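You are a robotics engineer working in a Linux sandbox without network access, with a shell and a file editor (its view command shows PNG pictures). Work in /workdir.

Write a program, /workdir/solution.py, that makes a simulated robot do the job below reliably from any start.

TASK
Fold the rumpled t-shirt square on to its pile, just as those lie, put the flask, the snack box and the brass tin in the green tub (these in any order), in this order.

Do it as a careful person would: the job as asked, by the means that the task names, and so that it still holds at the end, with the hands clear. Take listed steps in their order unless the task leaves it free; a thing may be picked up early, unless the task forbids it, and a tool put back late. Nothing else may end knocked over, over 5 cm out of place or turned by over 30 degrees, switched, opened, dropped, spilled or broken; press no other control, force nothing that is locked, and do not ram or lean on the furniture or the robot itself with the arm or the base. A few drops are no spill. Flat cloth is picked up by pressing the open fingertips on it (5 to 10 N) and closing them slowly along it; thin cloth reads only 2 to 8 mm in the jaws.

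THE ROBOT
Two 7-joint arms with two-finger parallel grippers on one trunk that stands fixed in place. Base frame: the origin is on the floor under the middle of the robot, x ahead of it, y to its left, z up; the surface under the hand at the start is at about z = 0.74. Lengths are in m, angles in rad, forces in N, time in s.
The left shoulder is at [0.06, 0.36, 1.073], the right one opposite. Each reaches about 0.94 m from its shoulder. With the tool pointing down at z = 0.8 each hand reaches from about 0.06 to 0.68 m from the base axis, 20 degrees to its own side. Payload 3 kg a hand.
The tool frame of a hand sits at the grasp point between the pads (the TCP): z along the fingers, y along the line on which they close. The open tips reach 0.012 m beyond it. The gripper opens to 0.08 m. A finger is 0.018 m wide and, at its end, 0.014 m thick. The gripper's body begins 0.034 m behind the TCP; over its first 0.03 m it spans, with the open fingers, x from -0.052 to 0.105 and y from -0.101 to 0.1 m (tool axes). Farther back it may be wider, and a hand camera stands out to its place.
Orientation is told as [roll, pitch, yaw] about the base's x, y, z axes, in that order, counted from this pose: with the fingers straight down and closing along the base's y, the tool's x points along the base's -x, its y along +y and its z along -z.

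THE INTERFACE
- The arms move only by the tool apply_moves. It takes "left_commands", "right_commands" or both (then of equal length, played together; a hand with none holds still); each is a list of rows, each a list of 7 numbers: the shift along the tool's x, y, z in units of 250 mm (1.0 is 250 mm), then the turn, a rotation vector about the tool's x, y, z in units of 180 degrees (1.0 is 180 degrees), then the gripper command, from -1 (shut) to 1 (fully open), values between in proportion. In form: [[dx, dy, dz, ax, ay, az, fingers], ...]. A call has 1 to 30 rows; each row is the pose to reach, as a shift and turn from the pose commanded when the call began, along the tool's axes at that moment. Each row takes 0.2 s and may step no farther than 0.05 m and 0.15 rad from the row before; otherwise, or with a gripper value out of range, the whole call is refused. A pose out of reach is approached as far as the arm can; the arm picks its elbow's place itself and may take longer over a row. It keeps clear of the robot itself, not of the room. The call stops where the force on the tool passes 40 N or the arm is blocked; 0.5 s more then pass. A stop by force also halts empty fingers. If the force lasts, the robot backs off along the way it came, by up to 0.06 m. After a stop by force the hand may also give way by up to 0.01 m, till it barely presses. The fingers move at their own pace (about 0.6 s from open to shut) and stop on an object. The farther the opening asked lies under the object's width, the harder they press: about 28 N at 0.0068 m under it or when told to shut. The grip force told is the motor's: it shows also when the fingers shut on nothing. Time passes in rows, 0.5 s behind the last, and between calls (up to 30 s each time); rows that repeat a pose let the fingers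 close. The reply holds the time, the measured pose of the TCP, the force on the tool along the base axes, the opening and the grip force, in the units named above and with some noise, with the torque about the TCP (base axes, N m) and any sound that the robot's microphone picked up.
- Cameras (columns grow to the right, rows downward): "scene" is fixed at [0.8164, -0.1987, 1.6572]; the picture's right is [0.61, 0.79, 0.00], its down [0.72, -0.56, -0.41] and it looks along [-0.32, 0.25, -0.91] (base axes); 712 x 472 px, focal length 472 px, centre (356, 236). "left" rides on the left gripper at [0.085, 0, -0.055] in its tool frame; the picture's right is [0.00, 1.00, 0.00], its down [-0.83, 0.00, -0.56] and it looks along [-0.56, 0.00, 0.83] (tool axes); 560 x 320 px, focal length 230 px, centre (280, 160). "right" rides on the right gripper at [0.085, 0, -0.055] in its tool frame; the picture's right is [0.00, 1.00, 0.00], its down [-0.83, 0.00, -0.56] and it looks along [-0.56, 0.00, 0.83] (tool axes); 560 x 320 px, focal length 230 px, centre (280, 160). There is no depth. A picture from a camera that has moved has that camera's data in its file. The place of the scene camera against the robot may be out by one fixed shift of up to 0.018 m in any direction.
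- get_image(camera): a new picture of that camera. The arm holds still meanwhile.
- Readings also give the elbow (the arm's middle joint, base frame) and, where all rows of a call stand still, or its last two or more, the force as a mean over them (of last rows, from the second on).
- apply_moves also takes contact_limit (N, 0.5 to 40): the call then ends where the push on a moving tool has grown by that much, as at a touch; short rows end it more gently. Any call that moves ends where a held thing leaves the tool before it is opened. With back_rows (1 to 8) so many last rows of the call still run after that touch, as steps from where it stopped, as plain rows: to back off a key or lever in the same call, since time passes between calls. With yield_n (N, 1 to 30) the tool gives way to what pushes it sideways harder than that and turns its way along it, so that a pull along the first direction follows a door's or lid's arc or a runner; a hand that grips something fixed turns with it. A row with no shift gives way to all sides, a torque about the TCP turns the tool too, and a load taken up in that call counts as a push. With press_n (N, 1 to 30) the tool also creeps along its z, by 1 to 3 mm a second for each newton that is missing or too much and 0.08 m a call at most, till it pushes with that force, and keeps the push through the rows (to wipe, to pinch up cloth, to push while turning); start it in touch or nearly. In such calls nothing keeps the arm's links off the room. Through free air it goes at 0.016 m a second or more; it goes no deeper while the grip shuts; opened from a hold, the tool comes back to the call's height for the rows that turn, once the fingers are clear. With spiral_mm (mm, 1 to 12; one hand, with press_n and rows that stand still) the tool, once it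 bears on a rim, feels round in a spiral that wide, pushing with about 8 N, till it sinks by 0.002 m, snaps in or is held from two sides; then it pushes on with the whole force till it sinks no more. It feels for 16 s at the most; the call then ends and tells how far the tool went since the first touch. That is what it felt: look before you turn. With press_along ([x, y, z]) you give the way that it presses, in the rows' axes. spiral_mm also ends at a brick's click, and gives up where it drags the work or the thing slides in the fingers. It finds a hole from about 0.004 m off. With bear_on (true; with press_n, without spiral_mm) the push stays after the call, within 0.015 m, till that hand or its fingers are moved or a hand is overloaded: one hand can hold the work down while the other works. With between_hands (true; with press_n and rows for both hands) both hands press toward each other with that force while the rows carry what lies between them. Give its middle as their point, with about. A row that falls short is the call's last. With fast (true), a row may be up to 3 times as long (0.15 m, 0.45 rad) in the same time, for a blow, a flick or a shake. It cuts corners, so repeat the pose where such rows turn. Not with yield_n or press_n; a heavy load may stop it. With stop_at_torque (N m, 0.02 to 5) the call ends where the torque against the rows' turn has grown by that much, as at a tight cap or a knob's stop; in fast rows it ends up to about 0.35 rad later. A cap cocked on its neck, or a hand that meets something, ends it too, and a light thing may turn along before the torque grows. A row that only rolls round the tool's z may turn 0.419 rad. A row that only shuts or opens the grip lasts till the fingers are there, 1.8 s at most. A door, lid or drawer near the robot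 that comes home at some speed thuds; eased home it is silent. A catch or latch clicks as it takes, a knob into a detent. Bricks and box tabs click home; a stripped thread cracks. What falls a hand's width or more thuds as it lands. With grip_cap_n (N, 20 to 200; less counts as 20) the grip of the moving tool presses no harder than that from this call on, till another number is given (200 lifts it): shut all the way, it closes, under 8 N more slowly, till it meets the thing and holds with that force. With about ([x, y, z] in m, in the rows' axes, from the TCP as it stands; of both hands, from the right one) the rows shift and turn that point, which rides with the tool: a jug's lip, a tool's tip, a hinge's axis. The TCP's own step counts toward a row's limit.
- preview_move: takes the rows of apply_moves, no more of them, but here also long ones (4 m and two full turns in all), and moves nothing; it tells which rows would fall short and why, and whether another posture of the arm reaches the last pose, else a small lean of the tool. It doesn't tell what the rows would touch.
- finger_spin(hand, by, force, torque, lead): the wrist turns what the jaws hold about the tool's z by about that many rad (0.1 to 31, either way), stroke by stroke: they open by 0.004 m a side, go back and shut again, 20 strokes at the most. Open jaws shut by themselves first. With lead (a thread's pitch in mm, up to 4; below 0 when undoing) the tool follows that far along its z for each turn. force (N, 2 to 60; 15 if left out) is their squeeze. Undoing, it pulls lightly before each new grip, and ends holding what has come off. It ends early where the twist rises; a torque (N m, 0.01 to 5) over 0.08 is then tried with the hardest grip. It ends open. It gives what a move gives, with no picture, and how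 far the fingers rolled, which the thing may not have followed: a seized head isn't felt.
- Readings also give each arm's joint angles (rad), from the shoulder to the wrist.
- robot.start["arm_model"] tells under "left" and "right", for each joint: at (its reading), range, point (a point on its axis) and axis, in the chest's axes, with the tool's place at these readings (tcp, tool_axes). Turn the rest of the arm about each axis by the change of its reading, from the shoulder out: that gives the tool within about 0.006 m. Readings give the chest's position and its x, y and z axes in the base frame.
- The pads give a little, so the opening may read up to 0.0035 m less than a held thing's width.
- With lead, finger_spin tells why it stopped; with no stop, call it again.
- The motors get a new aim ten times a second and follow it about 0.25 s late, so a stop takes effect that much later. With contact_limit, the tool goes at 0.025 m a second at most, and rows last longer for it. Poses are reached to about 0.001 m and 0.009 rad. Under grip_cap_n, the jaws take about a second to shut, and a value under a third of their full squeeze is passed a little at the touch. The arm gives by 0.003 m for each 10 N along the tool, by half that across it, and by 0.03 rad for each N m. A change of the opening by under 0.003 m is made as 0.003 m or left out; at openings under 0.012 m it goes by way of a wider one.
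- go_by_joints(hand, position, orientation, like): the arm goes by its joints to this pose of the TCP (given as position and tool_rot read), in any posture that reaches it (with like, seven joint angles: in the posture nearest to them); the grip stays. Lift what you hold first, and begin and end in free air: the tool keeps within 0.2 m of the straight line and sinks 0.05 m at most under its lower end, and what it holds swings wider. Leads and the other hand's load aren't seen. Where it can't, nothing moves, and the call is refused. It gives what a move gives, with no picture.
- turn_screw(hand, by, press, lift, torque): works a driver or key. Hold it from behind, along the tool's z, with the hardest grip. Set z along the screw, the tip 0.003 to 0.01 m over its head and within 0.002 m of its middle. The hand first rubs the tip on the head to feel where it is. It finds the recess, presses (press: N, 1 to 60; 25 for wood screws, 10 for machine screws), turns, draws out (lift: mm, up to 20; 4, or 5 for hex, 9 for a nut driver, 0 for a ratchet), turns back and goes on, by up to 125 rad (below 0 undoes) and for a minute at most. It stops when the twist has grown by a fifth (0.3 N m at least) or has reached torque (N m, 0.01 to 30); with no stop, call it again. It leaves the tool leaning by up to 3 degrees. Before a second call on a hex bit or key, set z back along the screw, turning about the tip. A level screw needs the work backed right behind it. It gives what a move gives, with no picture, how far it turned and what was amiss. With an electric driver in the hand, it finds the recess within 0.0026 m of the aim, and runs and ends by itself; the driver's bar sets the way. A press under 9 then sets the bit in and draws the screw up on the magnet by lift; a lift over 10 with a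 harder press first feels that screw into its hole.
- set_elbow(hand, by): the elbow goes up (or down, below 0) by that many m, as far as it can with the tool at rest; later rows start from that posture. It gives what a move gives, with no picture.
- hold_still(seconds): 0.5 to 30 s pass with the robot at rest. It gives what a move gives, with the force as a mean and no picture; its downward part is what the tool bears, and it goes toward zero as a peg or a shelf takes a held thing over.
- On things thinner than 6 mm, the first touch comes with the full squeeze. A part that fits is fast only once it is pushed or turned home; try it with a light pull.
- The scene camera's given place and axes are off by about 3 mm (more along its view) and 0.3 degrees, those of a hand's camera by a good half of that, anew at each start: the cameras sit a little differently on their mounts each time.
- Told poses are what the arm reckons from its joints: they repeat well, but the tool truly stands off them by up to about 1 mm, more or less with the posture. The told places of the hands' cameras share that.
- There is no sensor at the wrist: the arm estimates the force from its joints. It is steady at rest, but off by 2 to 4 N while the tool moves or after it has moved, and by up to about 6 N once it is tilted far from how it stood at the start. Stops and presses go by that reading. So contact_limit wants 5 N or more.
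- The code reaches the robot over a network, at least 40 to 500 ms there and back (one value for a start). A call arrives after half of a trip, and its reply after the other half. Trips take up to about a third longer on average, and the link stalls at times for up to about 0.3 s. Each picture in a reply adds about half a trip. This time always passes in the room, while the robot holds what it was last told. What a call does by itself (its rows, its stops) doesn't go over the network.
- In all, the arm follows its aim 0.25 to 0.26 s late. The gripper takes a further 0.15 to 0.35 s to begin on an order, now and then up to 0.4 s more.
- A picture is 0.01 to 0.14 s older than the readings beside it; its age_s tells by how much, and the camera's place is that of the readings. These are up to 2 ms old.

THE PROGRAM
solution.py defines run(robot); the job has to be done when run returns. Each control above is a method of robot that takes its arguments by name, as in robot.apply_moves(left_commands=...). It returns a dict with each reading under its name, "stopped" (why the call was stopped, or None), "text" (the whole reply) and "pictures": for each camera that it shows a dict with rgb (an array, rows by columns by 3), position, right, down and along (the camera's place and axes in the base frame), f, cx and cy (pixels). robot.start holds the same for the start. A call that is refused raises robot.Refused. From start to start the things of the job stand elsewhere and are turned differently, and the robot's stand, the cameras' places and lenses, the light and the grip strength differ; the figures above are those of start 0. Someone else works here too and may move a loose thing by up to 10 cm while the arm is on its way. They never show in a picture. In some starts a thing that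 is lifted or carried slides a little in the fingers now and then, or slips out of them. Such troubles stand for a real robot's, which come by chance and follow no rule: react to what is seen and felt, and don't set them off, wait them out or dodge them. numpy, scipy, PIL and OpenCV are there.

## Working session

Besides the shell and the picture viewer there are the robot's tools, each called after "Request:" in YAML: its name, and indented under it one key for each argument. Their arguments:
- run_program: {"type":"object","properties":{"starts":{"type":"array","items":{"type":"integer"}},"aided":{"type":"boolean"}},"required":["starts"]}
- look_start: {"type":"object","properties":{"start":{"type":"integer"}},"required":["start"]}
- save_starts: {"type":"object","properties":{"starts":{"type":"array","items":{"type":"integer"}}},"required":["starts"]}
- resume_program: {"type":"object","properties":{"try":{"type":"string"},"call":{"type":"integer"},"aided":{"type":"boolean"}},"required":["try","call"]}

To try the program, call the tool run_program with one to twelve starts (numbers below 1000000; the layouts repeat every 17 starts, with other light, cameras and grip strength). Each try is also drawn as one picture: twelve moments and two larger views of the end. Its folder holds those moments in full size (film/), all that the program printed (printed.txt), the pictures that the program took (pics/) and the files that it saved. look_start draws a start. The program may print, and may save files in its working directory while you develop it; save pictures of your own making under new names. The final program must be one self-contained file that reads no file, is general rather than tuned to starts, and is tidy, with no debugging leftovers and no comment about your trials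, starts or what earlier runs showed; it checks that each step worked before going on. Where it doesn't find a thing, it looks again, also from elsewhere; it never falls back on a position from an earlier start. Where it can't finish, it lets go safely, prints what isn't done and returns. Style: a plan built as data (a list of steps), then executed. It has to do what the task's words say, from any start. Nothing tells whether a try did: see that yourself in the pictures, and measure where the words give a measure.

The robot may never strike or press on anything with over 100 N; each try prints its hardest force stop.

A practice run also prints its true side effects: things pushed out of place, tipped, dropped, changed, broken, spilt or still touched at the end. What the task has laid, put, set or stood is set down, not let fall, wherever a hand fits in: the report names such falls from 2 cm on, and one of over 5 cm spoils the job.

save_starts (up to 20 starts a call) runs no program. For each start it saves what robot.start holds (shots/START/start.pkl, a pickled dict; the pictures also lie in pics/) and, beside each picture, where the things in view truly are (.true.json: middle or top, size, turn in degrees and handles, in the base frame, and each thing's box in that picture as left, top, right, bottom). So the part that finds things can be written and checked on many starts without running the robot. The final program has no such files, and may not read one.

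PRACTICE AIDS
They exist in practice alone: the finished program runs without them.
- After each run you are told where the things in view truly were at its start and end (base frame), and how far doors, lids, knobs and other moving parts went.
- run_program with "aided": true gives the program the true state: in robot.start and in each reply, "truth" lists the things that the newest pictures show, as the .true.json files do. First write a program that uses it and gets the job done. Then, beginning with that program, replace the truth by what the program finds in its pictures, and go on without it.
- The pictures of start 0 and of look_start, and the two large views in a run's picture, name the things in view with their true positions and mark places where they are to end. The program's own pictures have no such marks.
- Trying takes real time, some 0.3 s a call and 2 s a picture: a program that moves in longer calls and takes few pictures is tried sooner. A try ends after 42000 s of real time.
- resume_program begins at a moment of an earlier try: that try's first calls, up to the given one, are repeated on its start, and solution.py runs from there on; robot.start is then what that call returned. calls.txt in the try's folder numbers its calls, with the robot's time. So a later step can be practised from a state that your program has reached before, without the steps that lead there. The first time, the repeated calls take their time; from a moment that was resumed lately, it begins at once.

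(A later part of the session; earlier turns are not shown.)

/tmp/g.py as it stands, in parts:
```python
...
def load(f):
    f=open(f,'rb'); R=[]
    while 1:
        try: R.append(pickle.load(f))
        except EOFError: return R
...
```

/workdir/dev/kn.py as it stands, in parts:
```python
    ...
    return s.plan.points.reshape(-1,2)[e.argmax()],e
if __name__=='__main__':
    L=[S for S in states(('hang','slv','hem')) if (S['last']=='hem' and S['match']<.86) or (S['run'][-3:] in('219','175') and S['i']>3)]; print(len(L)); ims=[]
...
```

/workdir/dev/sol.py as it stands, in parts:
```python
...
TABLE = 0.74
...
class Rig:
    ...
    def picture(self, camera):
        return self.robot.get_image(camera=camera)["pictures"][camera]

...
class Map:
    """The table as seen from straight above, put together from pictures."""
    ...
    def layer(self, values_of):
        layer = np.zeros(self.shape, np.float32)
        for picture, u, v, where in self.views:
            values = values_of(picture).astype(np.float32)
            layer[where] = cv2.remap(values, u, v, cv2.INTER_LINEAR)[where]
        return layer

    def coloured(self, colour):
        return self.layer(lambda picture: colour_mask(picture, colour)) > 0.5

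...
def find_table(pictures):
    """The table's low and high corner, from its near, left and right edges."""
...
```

Request:
run_program:
  starts: [228,229,230,231,232,233,234,235,236,237,238,239]

```text
start 228: the program ran to its end; ended at 977 s after 422 calls; force stops 0; side effects: none; picture: runs/035_start228/film.png
truly, at the start (base frame, m): yellow t-shirt middle [0.443, -0.406, 0.766], its own corners (two of the hem, then the upper outer ends) [[0.461, -0.411, 0.741], [0.422, -0.357, 0.741], [0.397, -0.323, 0.745], [0.515, -0.474, 0.741]], the middle of its top edge [0.432, -0.292, 0.741], 24% lying open; flask middle [0.398, 0.18, 0.807], turned 69.0 degrees; school basket top [0.431, 0.002, 0.745], turned 168.0 degrees; snack box middle [0.313, -0.227, 0.758], turned -90.0 degrees; brass tin middle [0.65, -0.011, 0.762], turned 97.0 degrees; green tub middle [0.431, 0.002, 0.765], turned 168.0 degrees; folded yellow t-shirt middle [0.441, -0.705, 0.771], turned -89.0 degrees; folded yellow t-shirt middle [0.44, -0.713, 0.75], turned -91.0 degrees
truly, at the end (base frame, m): yellow t-shirt middle [0.432, -0.698, 0.795], its own corners (two of the hem, then the upper outer ends) [[0.521, -0.682, 0.783], [0.527, -0.716, 0.783], [0.46, -0.653, 0.782], [0.461, -0.747, 0.798]], the middle of its top edge [0.538, -0.691, 0.783], 26% lying open; flask middle [0.409, 0.053, 0.812], turned 63.0 degrees; school basket top [0.431, -0.006, 0.745], turned 168.0 degrees; snack box middle [0.4, -0.034, 0.763], turned -102.0 degrees; brass tin middle [0.481, 0.02, 0.767], turned 113.0 degrees; green tub middle [0.431, -0.006, 0.765], turned 168.0 degrees; folded yellow t-shirt middle [0.44, -0.698, 0.771], turned -90.0 degrees

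start 229: the program ran to its end; ended at 700 s after 334 calls; force stops 0; side effects: none; picture: runs/035_start229/film.png
truly, at the start (base frame, m): yellow t-shirt middle [0.41, -0.21, 0.766], its own corners (two of the hem, then the upper outer ends) [[0.427, -0.218, 0.741], [0.398, -0.158, 0.741], [0.38, -0.12, 0.745], [0.469, -0.289, 0.741]], the middle of its top edge [0.42, -0.095, 0.741], 24% lying open; flask middle [0.569, -0.049, 0.807], turned -75.0 degrees; school basket top [0.495, 0.155, 0.745], turned 8.0 degrees; snack box middle [0.292, -0.015, 0.758], turned 82.0 degrees; brass tin middle [0.656, -0.074, 0.762], turned 96.0 degrees; green tub middle [0.495, 0.155, 0.765], turned 8.0 degrees; folded yellow t-shirt middle [0.441, -0.605, 0.771], turned -89.0 degrees
truly, at the end (base frame, m): yellow t-shirt middle [0.41, -0.21, 0.766], its own corners (two of the hem, then the upper outer ends) [[0.427, -0.218, 0.741], [0.398, -0.158, 0.741], [0.38, -0.12, 0.745], [0.469, -0.289, 0.741]], the middle of its top edge [0.42, -0.095, 0.741], 24% lying open; flask middle [0.716, -0.588, 0.807], turned -78.0 degrees; snack box middle [0.718, -0.396, 0.758], turned 82.0 degrees; brass tin middle [0.67, -0.772, 0.762], turned 101.0 degrees; folded yellow t-shirt middle [0.441, -0.605, 0.771], turned -89.0 degrees; folded yellow t-shirt middle [0.44, -0.613, 0.75], turned -91.0 degrees
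Not done: fold the shirt on to the pile (no corner of the shirt is in reach)
Not done: put the tub back (the tub is not to be seen)
Not done: put the snack box in the tub (the tub is not to be seen)
Not done: put the brass tin in the tub (the tub is not to be seen)
Not done: put the flask in the tub (the tub is not to be seen)

start 230: the program ran to its end; ended at 858 s after 367 calls; force stops 0; side effects: none; picture: runs/035_start230/film.png
truly, at the start (base frame, m): yellow t-shirt middle [0.547, -0.424, 0.766], its own corners (two of the hem, then the upper outer ends) [[0.564, -0.432, 0.741], [0.535, -0.371, 0.741], [0.516, -0.334, 0.745], [0.607, -0.503, 0.741]], the middle of its top edge [0.556, -0.309, 0.741], 24% lying open; flask middle [0.546, -0.174, 0.807], turned -6.0 degrees; school basket top [0.416, 0.075, 0.745], turned 171.0 degrees; snack box middle [0.347, -0.253, 0.758], turned 57.0 degrees; brass tin middle [0.644, -0.095, 0.762], turned 102.0 degrees; green tub middle [0.416, 0.075, 0.765], turned 171.0 degrees
truly, at the end (base frame, m): yellow t-shirt middle [0.482, -0.75, 0.798], its own corners (two of the hem, then the upper outer ends) [[0.567, -0.736, 0.783], [0.547, -0.762, 0.798], [0.509, -0.705, 0.783], [0.505, -0.78, 0.807]], the middle of its top edge [0.582, -0.752, 0.786], 25% lying open; flask middle [0.391, 0.125, 0.812], turned -11.0 degrees; school basket top [0.417, 0.068, 0.745], turned 171.0 degrees; snack box middle [0.383, 0.041, 0.763], turned -100.0 degrees; brass tin middle [0.475, 0.103, 0.767], turned 7.0 degrees

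start 231: the program ran to its end; ended at 913 s after 391 calls; force stops 0; side effects: none; picture: runs/035_start231/film.png
truly, at the start (base frame, m): yellow t-shirt middle [0.582, -0.363, 0.766], its own corners (two of the hem, then the upper outer ends) [[0.6, -0.369, 0.741], [0.563, -0.313, 0.741], [0.54, -0.277, 0.745], [0.651, -0.434, 0.741]], the middle of its top edge [0.577, -0.248, 0.741], 24% lying open; flask middle [0.431, 0.264, 0.807], turned -178.0 degrees; school basket top [0.584, -0.006, 0.745], turned 21.0 degrees; snack box middle [0.375, -0.066, 0.758], turned -18.0 degrees; brass tin middle [0.862, -0.049, 0.762], turned 168.0 degrees; green tub middle [0.584, -0.006, 0.765], turned 21.0 degrees
truly, at the end (base frame, m): yellow t-shirt middle [0.53, -0.65, 0.796], its own corners (two of the hem, then the upper outer ends) [[0.617, -0.638, 0.783], [0.609, -0.659, 0.783], [0.554, -0.609, 0.782], [0.547, -0.672, 0.8]], the middle of its top edge [0.642, -0.648, 0.783], 27% lying open; flask middle [0.634, -0.041, 0.812], turned 180.0 degrees; school basket top [0.581, -0.008, 0.745], turned 21.0 degrees; snack box middle [0.601, 0.036, 0.763], turned -70.0 degrees; brass tin middle [0.551, -0.057, 0.767], turned 99.0 degrees; folded yellow t-shirt middle [0.533, -0.649, 0.771], turned -90.0 degrees; folded yellow t-shirt middle [0.534, -0.653, 0.75], turned -92.0 degrees; green tub middle [0.581, -0.008, 0.765], turned 21.0 degrees

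start 232: the program ran to its end; ended at 937 s after 401 calls; force stops 0; side effects: none; picture: runs/035_start232/film.png
truly, at the start (base frame, m): yellow t-shirt middle [0.653, -0.319, 0.766], its own corners (two of the hem, then the upper outer ends) [[0.672, -0.32, 0.741], [0.621, -0.276, 0.741], [0.589, -0.249, 0.745], [0.739, -0.367, 0.741]], the middle of its top edge [0.615, -0.21, 0.741], 24% lying open; flask middle [0.411, -0.135, 0.807], turned 118.0 degrees; school basket top [0.604, 0.049, 0.745], turned -84.0 degrees; snack box middle [0.416, -0.008, 0.758], turned 171.0 degrees; brass tin middle [0.834, -0.154, 0.762], turned -19.0 degrees; green tub middle [0.604, 0.049, 0.765], turned -84.0 degrees; folded yellow t-shirt middle [0.591, -0.705, 0.771], turned -89.0 degrees; folded yellow t-shirt middle [0.59, -0.714, 0.75], turned -91.0 degrees
truly, at the end (base frame, m): yellow t-shirt middle [0.582, -0.705, 0.796], its own corners (two of the hem, then the upper outer ends) [[0.668, -0.696, 0.783], [0.683, -0.721, 0.783], [0.617, -0.663, 0.782], [0.611, -0.736, 0.791]], the middle of its top edge [0.693, -0.697, 0.793], 27% lying open; flask middle [0.65, 0.088, 0.812], turned 152.0 degrees; school basket top [0.602, 0.048, 0.745], turned -84.0 degrees; snack box middle [0.565, 0.073, 0.763], turned -173.0 degrees; brass tin middle [0.643, 0.005, 0.767], turned -19.0 degrees; green tub middle [0.602, 0.048, 0.765], turned -84.0 degrees

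start 233: the program ran to its end; ended at 1207 s after 477 calls; force stops 0; side effects: none; picture: runs/035_start233/film.png
truly, at the start (base frame, m): yellow t-shirt middle [0.482, -0.397, 0.766], its own corners (two of the hem, then the upper outer ends) [[0.498, -0.408, 0.741], [0.478, -0.344, 0.741], [0.465, -0.304, 0.745], [0.53, -0.484, 0.741]], the middle of its top edge [0.509, -0.285, 0.741], 24% lying open; flask middle [0.326, -0.249, 0.807], turned 26.0 degrees; school basket top [0.435, 0.178, 0.745], turned 36.0 degrees; snack box middle [0.544, -0.064, 0.758], turned 108.0 degrees; brass tin middle [0.364, -0.154, 0.762], turned 177.0 degrees; green tub middle [0.435, 0.178, 0.765], turned 36.0 degrees; folded yellow t-shirt middle [0.491, -0.705, 0.771], turned -89.0 degrees
truly, at the end (base frame, m): yellow t-shirt middle [0.484, -0.702, 0.796], its own corners (two of the hem, then the upper outer ends) [[0.58, -0.697, 0.783], [0.567, -0.719, 0.783], [0.495, -0.671, 0.782], [0.495, -0.727, 0.803]], the middle of its top edge [0.596, -0.693, 0.789], 27% lying open; flask middle [0.492, 0.16, 0.812], turned -36.0 degrees; school basket top [0.436, 0.178, 0.745], turned 35.0 degrees; snack box middle [0.437, 0.224, 0.763], turned 125.0 degrees; brass tin middle [0.415, 0.123, 0.767], turned -178.0 degrees; green tub middle [0.436, 0.178, 0.765], turned 35.0 degrees

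start 234: the program ran to its end; ended at 896 s after 373 calls; force stops 0; side effects: none; picture: runs/035_start234/film.png
truly, at the start (base frame, m): yellow t-shirt middle [0.545, -0.273, 0.766], its own corners (two of the hem, then the upper outer ends) [[0.559, -0.285, 0.741], [0.548, -0.219, 0.741], [0.541, -0.178, 0.745], [0.58, -0.365, 0.741]], the middle of its top edge [0.586, -0.165, 0.741], 24% lying open; flask middle [0.521, -0.096, 0.807], turned -171.0 degrees; school basket top [0.504, 0.211, 0.745], turned -28.0 degrees; snack box middle [0.35, -0.061, 0.758], turned 126.0 degrees; brass tin middle [0.695, 0.068, 0.762], turned -139.0 degrees; green tub middle [0.504, 0.211, 0.765], turned -28.0 degrees; folded yellow t-shirt middle [0.491, -0.605, 0.771], turned -89.0 degrees; folded yellow t-shirt middle [0.49, -0.613, 0.75], turned -91.0 degrees
truly, at the end (base frame, m): yellow t-shirt middle [0.475, -0.596, 0.795], its own corners (two of the hem, then the upper outer ends) [[0.57, -0.578, 0.783], [0.554, -0.615, 0.783], [0.504, -0.547, 0.783], [0.471, -0.625, 0.789]], the middle of its top edge [0.588, -0.59, 0.783], 27% lying open; flask middle [0.497, 0.274, 0.812], turned -170.0 degrees; school basket top [0.507, 0.212, 0.745], turned -27.0 degrees; snack box middle [0.467, 0.194, 0.763], turned 62.0 degrees; brass tin middle [0.563, 0.225, 0.767], turned -138.0 degrees; green tub middle [0.507, 0.212, 0.765], turned -27.0 degrees; folded yellow t-shirt middle [0.483, -0.598, 0.771], turned -89.0 degrees; folded yellow t-shirt middle [0.485, -0.601, 0.75], turned -91.0 degrees

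start 235: the program ran to its end; ended at 1288 s after 529 calls; force stops 0; side effects: none; picture: runs/035_start235/film.png
truly, at the start (base frame, m): yellow t-shirt middle [0.495, -0.291, 0.766], its own corners (two of the hem, then the upper outer ends) [[0.512, -0.299, 0.741], [0.48, -0.24, 0.741], [0.46, -0.203, 0.745], [0.558, -0.367, 0.741]], the middle of its top edge [0.498, -0.176, 0.741], 24% lying open; flask middle [0.366, 0.088, 0.807], turned -38.0 degrees; school basket top [0.536, 0.027, 0.745], turned -178.0 degrees; snack box middle [0.443, 0.259, 0.758], turned -164.0 degrees; brass tin middle [0.727, 0.162, 0.762], turned -166.0 degrees; green tub middle [0.536, 0.027, 0.765], turned -178.0 degrees
truly, at the end (base frame, m): yellow t-shirt middle [0.536, -0.587, 0.795], its own corners (two of the hem, then the upper outer ends) [[0.625, -0.54, 0.785], [0.633, -0.609, 0.783], [0.581, -0.556, 0.792], [0.523, -0.59, 0.79]], the middle of its top edge [0.643, -0.566, 0.786], 27% lying open; flask middle [0.58, -0.023, 0.812], turned -31.0 degrees; school basket top [0.537, 0.028, 0.745], turned -178.0 degrees; snack box middle [0.571, 0.063, 0.763], turned -88.0 degrees; brass tin middle [0.504, -0.009, 0.767], turned -165.0 degrees; folded yellow t-shirt middle [0.547, -0.601, 0.771], turned -88.0 degrees; folded yellow t-shirt middle [0.549, -0.603, 0.75], turned -91.0 degrees; green tub middle [0.537, 0.028, 0.765], turned -178.0 degrees

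start 236: the program ran to its end; ended at 957 s after 406 calls; force stops 0; side effects: none; picture: runs/035_start236/film.png
truly, at the start (base frame, m): yellow t-shirt middle [0.472, -0.487, 0.766], its own corners (two of the hem, then the upper outer ends) [[0.49, -0.492, 0.741], [0.453, -0.437, 0.741], [0.429, -0.402, 0.745], [0.542, -0.557, 0.741]], the middle of its top edge [0.466, -0.372, 0.741], 24% lying open; flask middle [0.409, 0.043, 0.807], turned 23.0 degrees; school basket top [0.643, -0.147, 0.745], turned -67.0 degrees; snack box middle [0.319, -0.224, 0.758], turned -173.0 degrees; brass tin middle [0.758, 0.016, 0.762], turned 85.0 degrees; green tub middle [0.643, -0.147, 0.765], turned -67.0 degrees
truly, at the end (base frame, m): yellow t-shirt middle [0.482, -0.744, 0.796], its own corners (two of the hem, then the upper outer ends) [[0.566, -0.727, 0.783], [0.579, -0.759, 0.784], [0.509, -0.708, 0.782], [0.514, -0.787, 0.797]], the middle of its top edge [0.592, -0.735, 0.79], 26% lying open; flask middle [0.68, -0.095, 0.812], turned 28.0 degrees; school basket top [0.649, -0.148, 0.745], turned -67.0 degrees; snack box middle [0.604, -0.132, 0.763], turned -157.0 degrees; brass tin middle [0.701, -0.173, 0.767], turned 67.0 degrees; green tub middle [0.649, -0.148, 0.765], turned -67.0 degrees

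start 237: the program ran to its end; ended at 833 s after 380 calls; force stops 0; side effects: none; picture: runs/035_start237/film.png
truly, at the start (base frame, m): yellow t-shirt middle [0.568, -0.167, 0.766], its own corners (two of the hem, then the upper outer ends) [[0.582, -0.179, 0.741], [0.569, -0.113, 0.741], [0.56, -0.072, 0.745], [0.606, -0.258, 0.741]], the middle of its top edge [0.605, -0.058, 0.741], 24% lying open; flask middle [0.465, 0.322, 0.807], turned -146.0 degrees; school basket top [0.609, 0.123, 0.745], turned 22.0 degrees; snack box middle [0.414, 0.128, 0.758], turned -132.0 degrees; brass tin middle [0.815, 0.121, 0.762], turned -67.0 degrees; green tub middle [0.609, 0.123, 0.765], turned 22.0 degrees
truly, at the end (base frame, m): yellow t-shirt middle [0.574, -0.548, 0.795], its own corners (two of the hem, then the upper outer ends) [[0.658, -0.54, 0.783], [0.671, -0.59, 0.783], [0.602, -0.521, 0.782], [0.592, -0.577, 0.801]], the middle of its top edge [0.683, -0.54, 0.784], 28% lying open; flask middle [0.666, 0.092, 0.812], turned -151.0 degrees; school basket top [0.613, 0.123, 0.745], turned 23.0 degrees; snack box middle [0.628, 0.167, 0.763], turned -67.0 degrees; brass tin middle [0.587, 0.074, 0.767], turned -85.0 degrees; folded yellow t-shirt middle [0.576, -0.548, 0.771], turned -89.0 degrees; folded yellow t-shirt middle [0.578, -0.55, 0.75], turned -91.0 degrees; green tub middle [0.613, 0.123, 0.765], turned 23.0 degrees

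start 238: the program ran to its end; ended at 1106 s after 432 calls; force stops 0; side effects: none; picture: runs/035_start238/film.png
truly, at the start (base frame, m): yellow t-shirt middle [0.65, -0.336, 0.766], its own corners (two of the hem, then the upper outer ends) [[0.665, -0.347, 0.741], [0.648, -0.282, 0.741], [0.637, -0.241, 0.745], [0.693, -0.424, 0.741]], the middle of its top edge [0.681, -0.225, 0.741], 24% lying open; flask middle [0.537, 0.175, 0.807], turned 142.0 degrees; school basket top [0.685, 0.001, 0.745], turned -160.0 degrees; snack box middle [0.515, 0.029, 0.758], turned 6.0 degrees; brass tin middle [0.657, 0.203, 0.762], turned 45.0 degrees; green tub middle [0.685, 0.001, 0.765], turned -160.0 degrees
truly, at the end (base frame, m): yellow t-shirt middle [0.678, -0.652, 0.795], its own corners (two of the hem, then the upper outer ends) [[0.773, -0.629, 0.783], [0.77, -0.658, 0.783], [0.696, -0.608, 0.782], [0.699, -0.698, 0.793]], the middle of its top edge [0.787, -0.642, 0.793], 27% lying open; flask middle [0.737, -0.036, 0.812], turned -178.0 degrees; school basket top [0.685, 0.0, 0.745], turned -161.0 degrees; snack box middle [0.705, 0.042, 0.763], turned -71.0 degrees; brass tin middle [0.656, -0.048, 0.767], turned 30.0 degrees; folded yellow t-shirt middle [0.687, -0.65, 0.771], turned -89.0 degrees

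start 239: the program ran to its end; ended at 883 s after 366 calls; force stops 0; side effects: none; picture: runs/035_start239/film.png
truly, at the start (base frame, m): yellow t-shirt middle [0.707, -0.273, 0.766], its own corners (two of the hem, then the upper outer ends) [[0.725, -0.279, 0.741], [0.688, -0.223, 0.741], [0.665, -0.188, 0.745], [0.776, -0.343, 0.741]], the middle of its top edge [0.701, -0.158, 0.741], 24% lying open; flask middle [0.471, 0.152, 0.807], turned -46.0 degrees; school basket top [0.67, 0.168, 0.745], turned 174.0 degrees; snack box middle [0.59, -0.054, 0.758], turned 79.0 degrees; brass tin middle [0.853, 0.014, 0.762], turned -51.0 degrees; green tub middle [0.67, 0.168, 0.765], turned 174.0 degrees; folded yellow t-shirt middle [0.641, -0.605, 0.771], turned -89.0 degrees; folded yellow t-shirt middle [0.64, -0.613, 0.75], turned -91.0 degrees
truly, at the end (base frame, m): yellow t-shirt middle [0.632, -0.6, 0.796], its own corners (two of the hem, then the upper outer ends) [[0.722, -0.584, 0.783], [0.705, -0.606, 0.783], [0.675, -0.567, 0.79], [0.656, -0.65, 0.799]], the middle of its top edge [0.745, -0.598, 0.783], 27% lying open; flask middle [0.642, 0.223, 0.812], turned 15.0 degrees; school basket top [0.671, 0.171, 0.745], turned 174.0 degrees; snack box middle [0.645, 0.137, 0.763], turned 84.0 degrees; brass tin middle [0.719, 0.2, 0.767], turned 21.0 degrees; folded yellow t-shirt middle [0.639, -0.6, 0.771], turned -90.0 degrees; folded yellow t-shirt middle [0.641, -0.603, 0.75], turned -92.0 degrees
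```

```bash
cd /workdir && ls runs/035_start229 runs/035_start229/pics | head -80; cat runs/035_start229/printed.txt; wc -l runs/035_start229/calls.txt
```

```text
runs/035_start229:
calls.txt
film
film.png
pics
printed.txt
solution.py

runs/035_start229/pics:
000_left.json
000_left.png
000_right.json
000_right.png
000_scene.json
000_scene.png
005_right.json
005_right.png
007_right.json
007_right.png
009_right.json
009_right.png
012_right.json
012_right.png
017_left.json
017_left.png
020_left.json
020_left.png
022_left.json
022_left.png
024_left.json
024_left.png
029_right.json
029_right.png
034_right.json
034_right.png
039_left.json
039_left.png
045_right.json
045_right.png
061_right.json
061_right.png
067_right.json
067_right.png
081_right.json
081_right.png
086_right.json
086_right.png
091_right.json
091_right.png
106_right.json
106_right.png
111_left.json
111_left.png
116_right.json
116_right.png
130_right.json
130_right.png
135_left.json
135_left.png
152_right.json
152_right.png
157_right.json
157_right.png
159_right.json
159_right.png
161_right.json
161_right.png
166_right.json
166_right.png
168_right.json
168_right.png
170_right.json
170_right.png
172_right.json
172_right.png
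176_left.json
176_left.png
178_left.json
178_left.png
181_left.json
Not done: fold the shirt on to the pile (no corner of the shirt is in reach)
Not done: put the tub back (the tub is not to be seen)
Not done: put the snack box in the tub (the tub is not to be seen)
Not done: put the brass tin in the tub (the tub is not to be seen)
Not done: put the flask in the tub (the tub is not to be seen)
334 runs/035_start229/calls.txt
```

View /workdir/runs/035_start229/film.png

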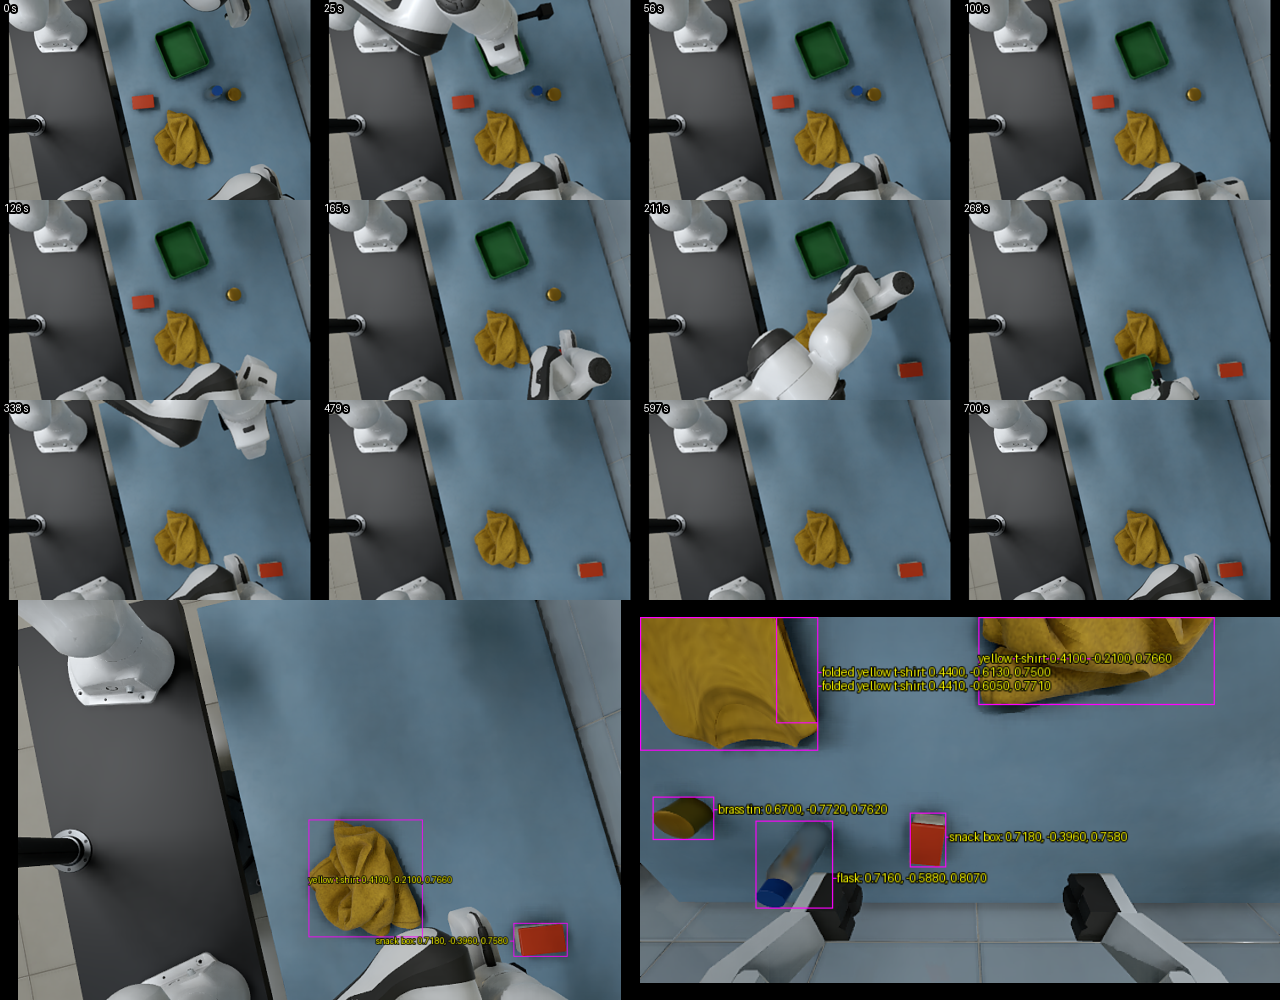

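```bash
cd /workdir && sed -n 133,200p runs/035_start229/calls.txt | tr '\n' ';'; ls runs/035_start229/pics/*.png | sed 's/.*\///' | tr '\n' ' '; python3 - <<'E'
import cv2,json,numpy as np
ims=[]
for n in ('135_left','152_right','157_right','159_right','161_right','166_right','168_right','170_right','172_right'):
    im=cv2.imread(f'runs/035_start229/pics/{n}.png'); j=json.load(open(f'runs/035_start229/pics/{n}.json'))
    cv2.putText(im,n+' '+str(np.round(j['position'],2)),(4,14),0,.5,(255,255,255)); ims.append(im)
print(j)
cv2.imwrite('view/a.png',np.vstack([np.hstack(ims[k:k+3]) for k in (0,3,6)]))
E
```

```text
133 320.1 s get_image;134 321.5 s apply_moves;135 321.9 s get_image;136 323.6 s apply_moves;137 324.0 s get_image;138 325.6 s apply_moves;139 325.9 s get_image;140 328.7 s apply_moves;141 330.5 s apply_moves;142 333.4 s apply_moves;143 333.7 s get_image;144 335.7 s apply_moves;145 336.0 s get_image;146 337.9 s apply_moves;147 338.2 s get_image;148 340.0 s apply_moves;149 340.4 s get_image;150 343.6 s apply_moves;151 344.9 s go_by_joints;152 348.7 s apply_moves;153 349.1 s get_image;154 353.0 s apply_moves;155 354.1 s apply_moves;156 358.1 s apply_moves;157 358.4 s get_image;158 360.3 s apply_moves;159 360.6 s get_image;160 362.4 s apply_moves;161 362.8 s get_image;162 367.2 s apply_moves;163 369.0 s apply_moves;164 371.2 s apply_moves;165 371.6 s get_image;166 373.0 s apply_moves;167 373.4 s get_image;168 375.1 s apply_moves;169 375.5 s get_image;170 377.1 s apply_moves;171 377.5 s get_image;172 380.2 s apply_moves;173 381.7 s go_by_joints;174 384.5 s apply_moves;175 384.9 s get_image;176 386.7 s apply_moves;177 387.1 s get_image;178 388.9 s apply_moves;179 389.2 s get_image;180 391.8 s apply_moves;181 392.1 s get_image;182 396.2 s apply_moves;183 397.6 s go_by_joints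;184 399.4 s apply_moves;185 399.7 s get_image;186 414.8 s apply_moves;187 415.9 s apply_moves;188 417.7 s apply_moves;189 418.1 s get_image;190 431.6 s apply_moves;191 432.6 s apply_moves;192 434.5 s apply_moves;193 434.8 s get_image;194 450.4 s apply_moves;195 451.4 s apply_moves;196 455.2 s apply_moves;197 455.6 s get_image;198 460.2 s apply_moves;199 462.0 s apply_moves;200 466.1 s apply_moves;000_left.png 000_right.png 000_scene.png 005_right.png 007_right.png 009_right.png 012_right.png 017_left.png 020_left.png 022_left.png 024_left.png 029_right.png 034_right.png 039_left.png 045_right.png 061_right.png 067_right.png 081_right.png 086_right.png 091_right.png 106_right.png 111_left.png 116_right.png 130_right.png 135_left.png 152_right.png 157_right.png 159_right.png 161_right.png 166_right.png 168_right.png 170_right.png 172_right.png 176_left.png 178_left.png 181_left.png 183_left.png 187_right.png 192_right.png 194_right.png 196_right.png 200_right.png 202_right.png 204_right.png 207_right.png 211_left.png 213_left.png 215_left.png 217_left.png 222_right.png 226_right.png 231_right.png 236_right.png 240_right.png 242_right.png 244_right.png 248_right.png 251_right.png 253_right.png 255_right.png 259_left.png 261_left.png 263_left.png 265_left.png 270_right.png 274_right.png 278_right.png 281_right.png 283_right.png 287_right.png 289_right.png 291_right.png 293_right.png 297_left.png 299_left.png 301_left.png 304_left.png 308_right.png 312_right.png 317_right.png 319_right.png 321_right.png 325_right.png 327_right.png 329_right.png 331_right.png 335_left.png 337_left.png 340_left.png 342_left.png 346_right.png 350_right.png 355_right.png 357_right.png 359_right.png 363_right.png 365_right.png 367_right.png 369_right.png 373_left.png 375_left.png 377_left.png 379_left.png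 {'position': [0.6302, -0.4673, 1.2405], 'right': [0.0001, 0.9979, -0.0661], 'down': [0.8768, 0.0316, 0.4798], 'along': [0.4809, -0.058, -0.8748], 'f': 230.5, 'cx': 280.0, 'cy': 160.0, 'age_s': 0.028}
```

View /workdir/view/a.png

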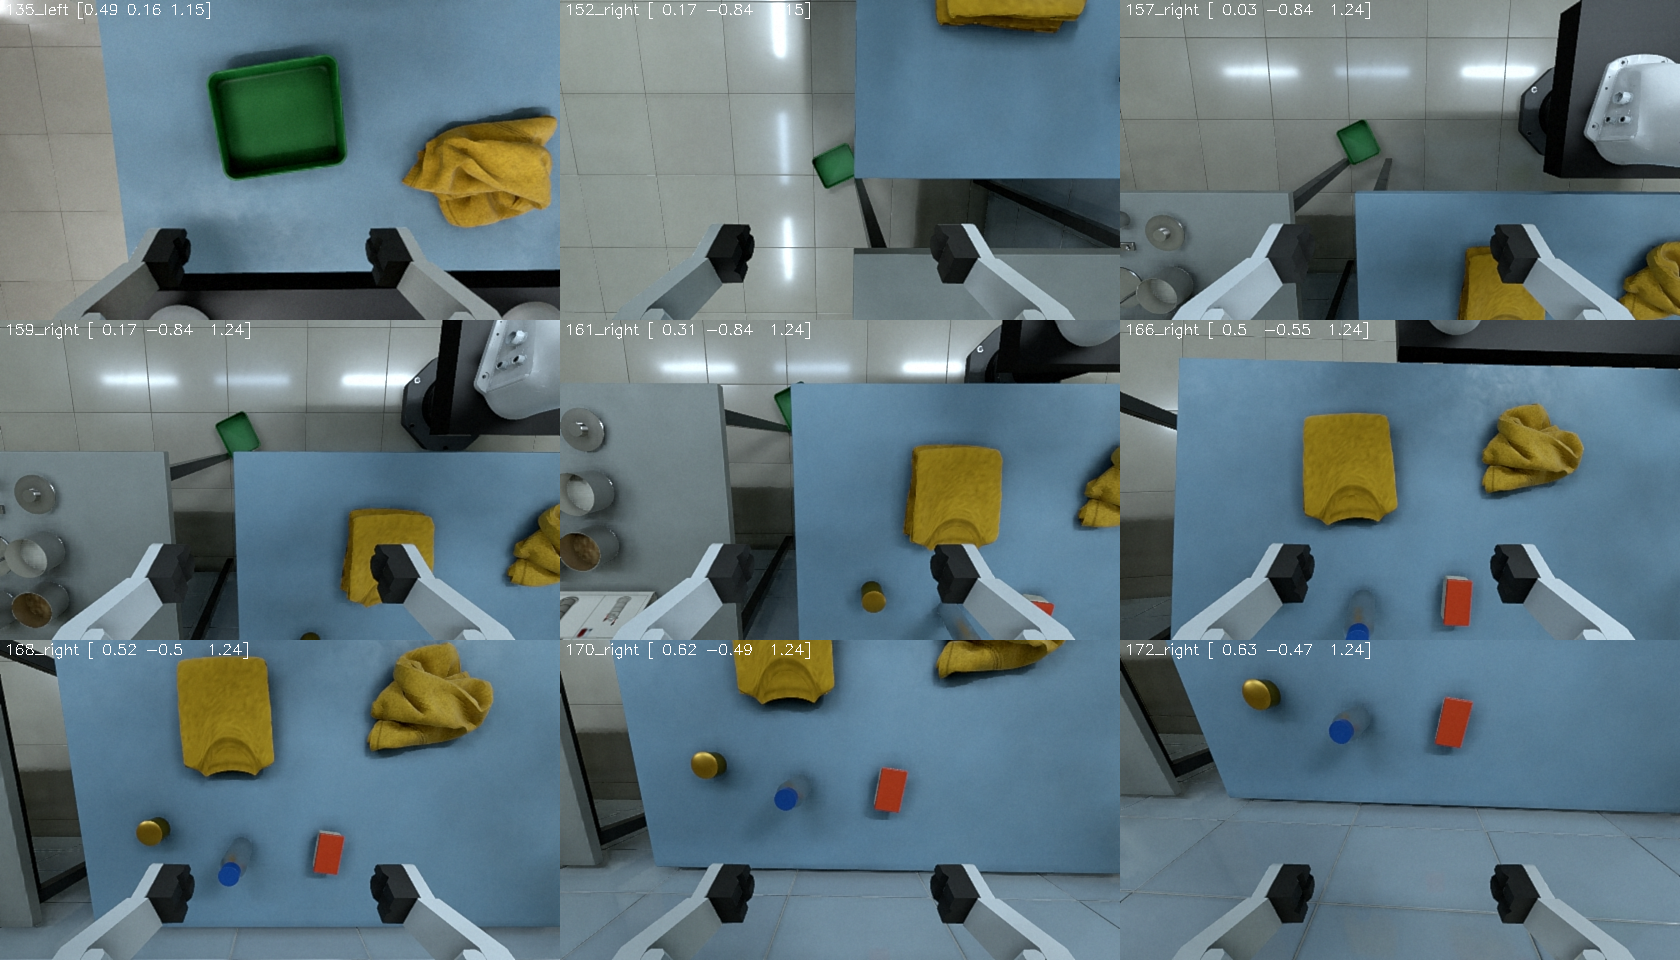

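```bash
cd /workdir/dev && cat > up.py <<'E'
"""pictures of unaided runs"""
import sys,glob,json,os
sys.path.insert(0,'/workdir/dev')
from sol import *
def load(f):
    j=json.load(open(f[:-4]+'.json')); j['rgb']=cv2.imread(f)[...,::-1].copy(); return j
def files(run): return [f for f in sorted(glob.glob(f'/workdir/runs/{run}/pics/*.png'),key=lambda f:int(os.path.basename(f).split('_')[0])) if not os.path.basename(f).startswith('000')]
def survey(run):
    if os.path.exists(f'/workdir/runs/{run}/p008.pkl'):
        import pickle; return [pickle.load(open(f'/workdir/runs/{run}/p{k:03d}.pkl','rb'))[0] for k in range(1,9)]
    F=files(run); return [load(f) for f in F[:8]] if len(F)>=8 else None
def ortho(P,low=(.1,-1.3),high=(.9,.8),cell=.005):
    m=Map(P,low,high,cell,TABLE); return m,np.stack([m.layer(lambda p:p['rgb'][...,k]) for k in(2,1,0)],-1).astype(np.uint8)
E
python3 - <<'E'
from up import *
P=survey('035_start229'); print(find_table(P))
m,im=ortho(P); t=m.coloured('table')
a=np.vstack([im[::-1,::-1],np.dstack([t*255]*3).astype(np.uint8)[::-1,::-1]])
a=cv2.resize(a,None,fx=2,fy=2)
b=np.vstack([np.hstack([cv2.resize(p['rgb'][...,::-1],(420,240)) for p in P[k:k+2]]) for k in (0,4)])
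cv2.imwrite('/workdir/view/a.png',np.vstack([a,b]))
for r in sorted(glob.glob('/workdir/runs/035*')):
    print(r[-3:],np.round(find_table(survey(os.path.basename(r))),3).tolist())
E
```

```text
(array([ 0.1 , -0.95]), array([0.82 , 0.445]))
228 [[0.2, -1.045], [0.92, 0.345]]
229 [[0.1, -0.95], [0.82, 0.445]]
230 [[0.255, -1.1], [0.975, 0.29]]
231 [[0.3, -0.995], [1.02, 0.395]]
232 [[0.35, -1.045], [1.07, 0.345]]
233 [[0.255, -1.04], [0.975, 0.345]]
234 [[0.255, -0.945], [0.975, 0.445]]
235 [[0.31, -0.945], [1.03, 0.43]]
236 [[0.255, -1.095], [0.975, 0.295]]
237 [[0.355, -0.895], [1.075, 0.495]]
238 [[0.45, -1.0], [1.17, 0.4]]
239 [[0.4, -0.95], [1.12, 0.445]]
```

View /workdir/view/a.png

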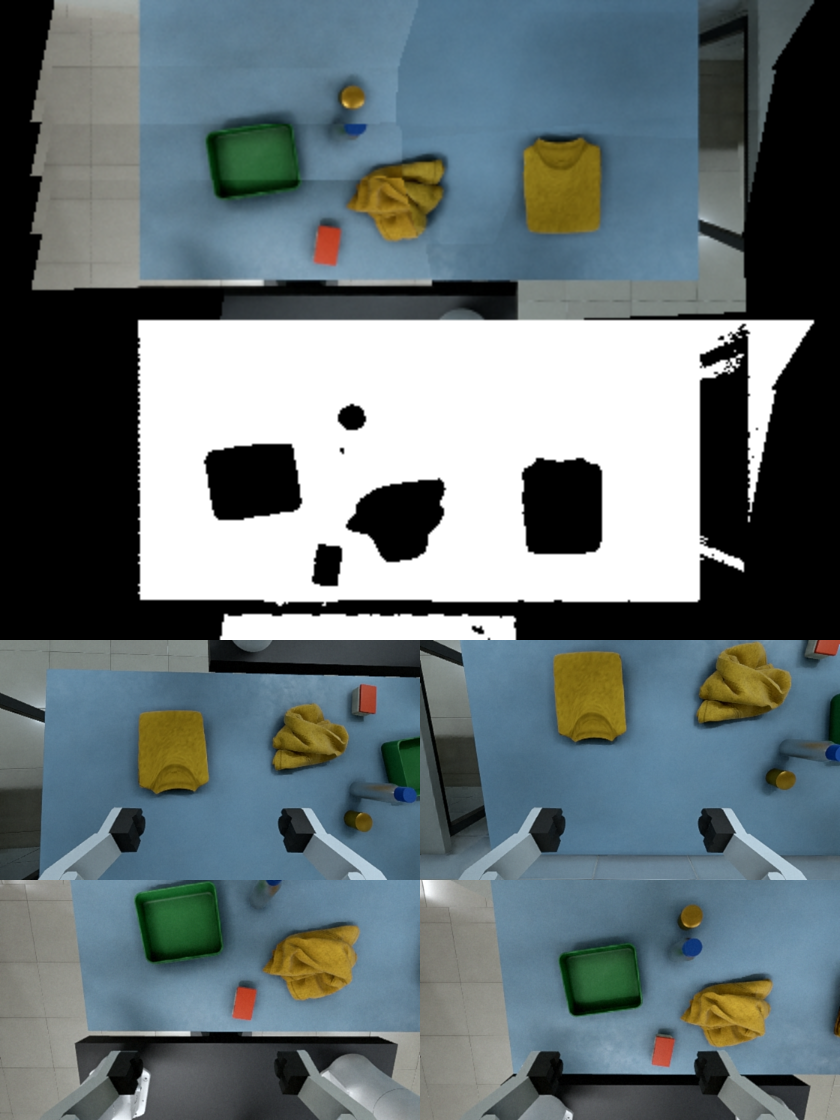

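```bash
cd /workdir/dev && cat > tb.py <<'E'
from up import *
def blueness(picture):
    rgb=picture['rgb']+4.0
    return np.log(rgb[...,2]/rgb[...,0])
def edge(levels):
    profile=np.percentile(levels,80,axis=1)
    steps=profile[4:]-profile[:-4]
    steps=ndimage.uniform_filter1d(steps,3)
    k=np.argmax(steps)
    rest=steps.copy(); rest[max(0,k-6):k+7]=-9
    return k+2,steps[k],rest.max()
def ft(P):
    plan=Map(P,(.1,-1.3),(.9,.8),.005,TABLE); b=plan.layer(blueness)
    near,s0,r0=edge(b[:,100:300])
    band=b[near+4:near+100].T
    right,s1,r1=edge(band); left,s2,r2=edge(band[::-1]); left=len(band)-1-left
    return plan.low+plan.cell*np.array([[near,right],[near,left]]),(s0,s1,s2),(r0,r1,r2)
if __name__=='__main__':
    R={}
    for r in sorted(glob.glob('/workdir/runs/0[1-3]*')):
        run=os.path.basename(r)
        if run<'012' or run[:3] in('032','033','034'): continue
        try: P=survey(run)
        except Exception as e: continue
        if not P or abs(P[0]['position'][2]-1.24)>.02 or abs(P[7]['position'][2]-1.24)>.02: continue
        old=find_table(P); new,s,q=ft(P)
        R.setdefault(int(run.split('start')[1])%17,[]).append(np.r_[old[0],old[1][1],new[0],new[1][1],s,np.array(q)/s])
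    np.set_printoptions(precision=3,suppress=True,linewidth=200)
    for k in sorted(R):
        A=np.array(R[k]); print(k,len(A),'old',np.median(A[:,:3],0),np.ptp(A[:,:3],axis=0),'new',np.median(A[:,3:6],0),np.ptp(A[:,3:6],axis=0),'step',A[:,6:9].min(0).round(2),'rival',A[:,9:].max(0).round(2))
E
time python3 tb.py
```

```text
0 10 old [ 0.45  -1.     0.395] [0.01  0.015 0.01 ] new [ 0.445 -1.     0.397] [0.005 0.015 0.005] step [0.34 0.39 0.39] rival [0.35 0.59 0.54]
1 9 old [ 0.4  -0.95  0.45] [0.005 0.01  0.005] new [ 0.4  -0.95  0.45] [0.    0.015 0.005] step [0.31 0.35 0.39] rival [0.21 0.46 0.37]
2 5 old [ 0.255 -0.995  0.395] [0.005 0.    0.005] new [ 0.245 -0.995  0.4  ] [0.005 0.005 0.01 ] step [0.29 0.4  0.46] rival [0.3  0.54 0.56]
3 6 old [ 0.3   -0.946  0.445] [0.005 0.01  0.005] new [ 0.3   -0.95   0.448] [0.005 0.01  0.005] step [0.22 0.37 0.4 ] rival [0.48 0.54 0.47]
4 8 old [ 0.45  -0.9    0.495] [0.005 0.01  0.005] new [ 0.45 -0.9   0.5 ] [0.005 0.005 0.01 ] step [0.32 0.38 0.39] rival [0.14 0.57 0.26]
5 11 old [ 0.25  -0.895  0.495] [0.005 0.01  0.01 ] new [ 0.245 -0.9    0.495] [0.005 0.865 0.695] step [0.28 0.33 0.4 ] rival [0.41 0.62 0.97]
6 5 old [ 0.3   -1.045  0.345] [0.005 0.015 0.005] new [ 0.295 -1.05   0.35 ] [0.005 0.01  0.005] step [0.32 0.43 0.46] rival [0.32 0.41 0.33]
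7 6 old [ 0.2   -1.045  0.345] [0.005 0.005 0.005] new [ 0.195 -1.045  0.35 ] [0.01  0.005 0.005] step [0.28 0.28 0.43] rival [0.44 0.83 0.3 ]
8 5 old [ 0.205 -0.95   0.445] [0.105 0.01  0.01 ] new [ 0.195 -0.95   0.45 ] [0.01  0.01  0.005] step [0.24 0.36 0.42] rival [0.18 0.7  0.5 ]
9 9 old [ 0.255 -1.1    0.295] [0.005 0.005 0.01 ] new [ 0.25  -1.1    0.295] [0.005 0.005 0.005] step [0.3  0.23 0.46] rival [0.24 0.91 0.41]
10 5 old [ 0.3   -0.995  0.395] [0.005 0.005 0.005] new [ 0.3 -1.   0.4] [0.005 0.005 0.01 ] step [0.29 0.37 0.42] rival [0.27 0.59 0.35]
11 6 old [ 0.352 -1.05   0.345] [0.01  0.005 0.01 ] new [ 0.35  -1.05   0.348] [0.005 0.01  0.005] step [0.32 0.44 0.42] rival [0.34 0.56 0.64]
12 6 old [ 0.255 -1.045  0.345] [0.005 0.01  0.   ] new [ 0.25  -1.045  0.35 ] [0.005 0.01  0.005] step [0.23 0.35 0.43] rival [0.61 0.61 0.56]
13 5 old [ 0.25  -0.95   0.445] [0.005 0.01  0.005] new [ 0.245 -0.95   0.445] [0.005 0.005 0.005] step [0.25 0.36 0.38] rival [0.45 0.38 0.31]
14 4 old [ 0.305 -0.945  0.448] [0.005 0.    0.02 ] new [ 0.298 -0.948  0.45 ] [0.005 0.005 0.005] step [0.33 0.41 0.45] rival [0.4  0.74 0.46]
15 5 old [ 0.255 -1.1    0.295] [0.005 0.01  0.   ] new [ 0.25 -1.1   0.3 ] [0.005 0.005 0.005] step [0.28 0.21 0.45] rival [0.24 0.99 0.39]
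16 6 old [ 0.352 -0.897  0.495] [0.005 0.01  0.005] new [ 0.35  -0.9    0.497] [0.005 0.01  0.005] step [0.28 0.38 0.37] rival [0.46 0.72 0.31]
real	0m10.320s
user	0m7.939s
sys	0m0.747s
```

```bash
cd /workdir/dev && python3 - <<'E'
s=open('tb.py').read()
a=s.index('def blueness'); b=s.index("if __name__")
s=s[:a]+'''def blueness(picture):
    rgb=picture['rgb']+10.0
    return np.log(np.maximum(1,rgb[...,2]/rgb[...,0]))
def rises(levels):
    return ndimage.gaussian_filter1d(np.percentile(levels,80,axis=1),1.5,order=1)
def best(steps):
    k=np.argmax(steps); rest=steps.copy(); rest[max(0,k-6):k+7]=-9
    return k,steps[k]*3.76,rest.max()*3.76
def ft(P):
    plan=Map(P,(.1,-1.3),(.9,.8),.005,TABLE); b=plan.layer(blueness)
    near,s0,r0=best(rises(b[:,100:300]))
    r=rises(b[near:near+100].T)
    right,s1,r1=best(r[:-280]-r[280:])
    return plan.low+plan.cell*np.array([[near,right],[near,right+280]]),(s0,s1,s1),(r0,r1,r1)
'''+s[b:]
open('tb.py','w').write(s)
E
python3 tb.py
```

```text
0 10 old [ 0.45  -1.     0.395] [0.01  0.015 0.01 ] new [ 0.45  -1.002  0.397] [0.01 0.01 0.01] step [0.16 0.33 0.33] rival [0.3  0.09 0.09]
1 9 old [ 0.4  -0.95  0.45] [0.005 0.01  0.005] new [ 0.4  -0.95  0.45] [0.005 0.005 0.005] step [0.24 0.49 0.49] rival [0.18 0.09 0.09]
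2 5 old [ 0.255 -0.995  0.395] [0.005 0.    0.005] new [ 0.25 -1.    0.4 ] [0.005 0.005 0.005] step [0.17 0.41 0.41] rival [0.12 0.02 0.02]
3 6 old [ 0.3   -0.946  0.445] [0.005 0.01  0.005] new [ 0.3  -0.95  0.45] [0.005 0.005 0.005] step [0.22 0.48 0.48] rival [0.39 0.11 0.11]
4 8 old [ 0.45  -0.9    0.495] [0.005 0.01  0.005] new [ 0.45 -0.9   0.5 ] [0.005 0.005 0.005] step [0.18 0.4  0.4 ] rival [0.08 0.1  0.1 ]
5 11 old [ 0.25  -0.895  0.495] [0.005 0.01  0.01 ] new [ 0.25 -0.9   0.5 ] [0.005 0.005 0.005] step [0.18 0.38 0.38] rival [0.2  0.15 0.15]
6 5 old [ 0.3   -1.045  0.345] [0.005 0.015 0.005] new [ 0.3  -1.05  0.35] [0.005 0.005 0.005] step [0.25 0.45 0.45] rival [0.2  0.03 0.03]
7 6 old [ 0.2   -1.045  0.345] [0.005 0.005 0.005] new [ 0.2  -1.05  0.35] [0.005 0.    0.   ] step [0.16 0.33 0.33] rival [0.35 0.04 0.04]
8 5 old [ 0.205 -0.95   0.445] [0.105 0.01  0.01 ] new [ 0.2  -0.95  0.45] [0.005 0.01  0.01 ] step [0.19 0.41 0.41] rival [0.15 0.17 0.17]
9 9 old [ 0.255 -1.1    0.295] [0.005 0.005 0.01 ] new [ 0.25 -1.1   0.3 ] [0.005 0.005 0.005] step [0.21 0.42 0.42] rival [0.14 0.07 0.07]
10 5 old [ 0.3   -0.995  0.395] [0.005 0.005 0.005] new [ 0.3 -1.   0.4] [0.    0.005 0.005] step [0.19 0.4  0.4 ] rival [0.14 0.05 0.05]
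11 6 old [ 0.352 -1.05   0.345] [0.01  0.005 0.01 ] new [ 0.35  -1.053  0.348] [0.01  0.005 0.005] step [0.17 0.29 0.29] rival [0.27 0.05 0.05]
12 6 old [ 0.255 -1.045  0.345] [0.005 0.01  0.   ] new [ 0.25 -1.05  0.35] [0.005 0.    0.   ] step [0.17 0.27 0.27] rival [0.12 0.03 0.03]
13 5 old [ 0.25  -0.95   0.445] [0.005 0.01  0.005] new [ 0.25 -0.95  0.45] [0.005 0.005 0.005] step [0.22 0.46 0.46] rival [0.13 0.12 0.12]
14 4 old [ 0.305 -0.945  0.448] [0.005 0.    0.02 ] new [ 0.3  -0.95  0.45] [0.005 0.005 0.005] step [0.16 0.32 0.32] rival [0.26 0.04 0.04]
15 5 old [ 0.255 -1.1    0.295] [0.005 0.01  0.   ] new [ 0.25 -1.1   0.3 ] [0.005 0.005 0.005] step [0.21 0.38 0.38] rival [0.16 0.03 0.03]
16 6 old [ 0.352 -0.897  0.495] [0.005 0.01  0.005] new [ 0.35  -0.903  0.497] [0.    0.005 0.005] step [0.17 0.32 0.32] rival [0.18 0.08 0.08]
```

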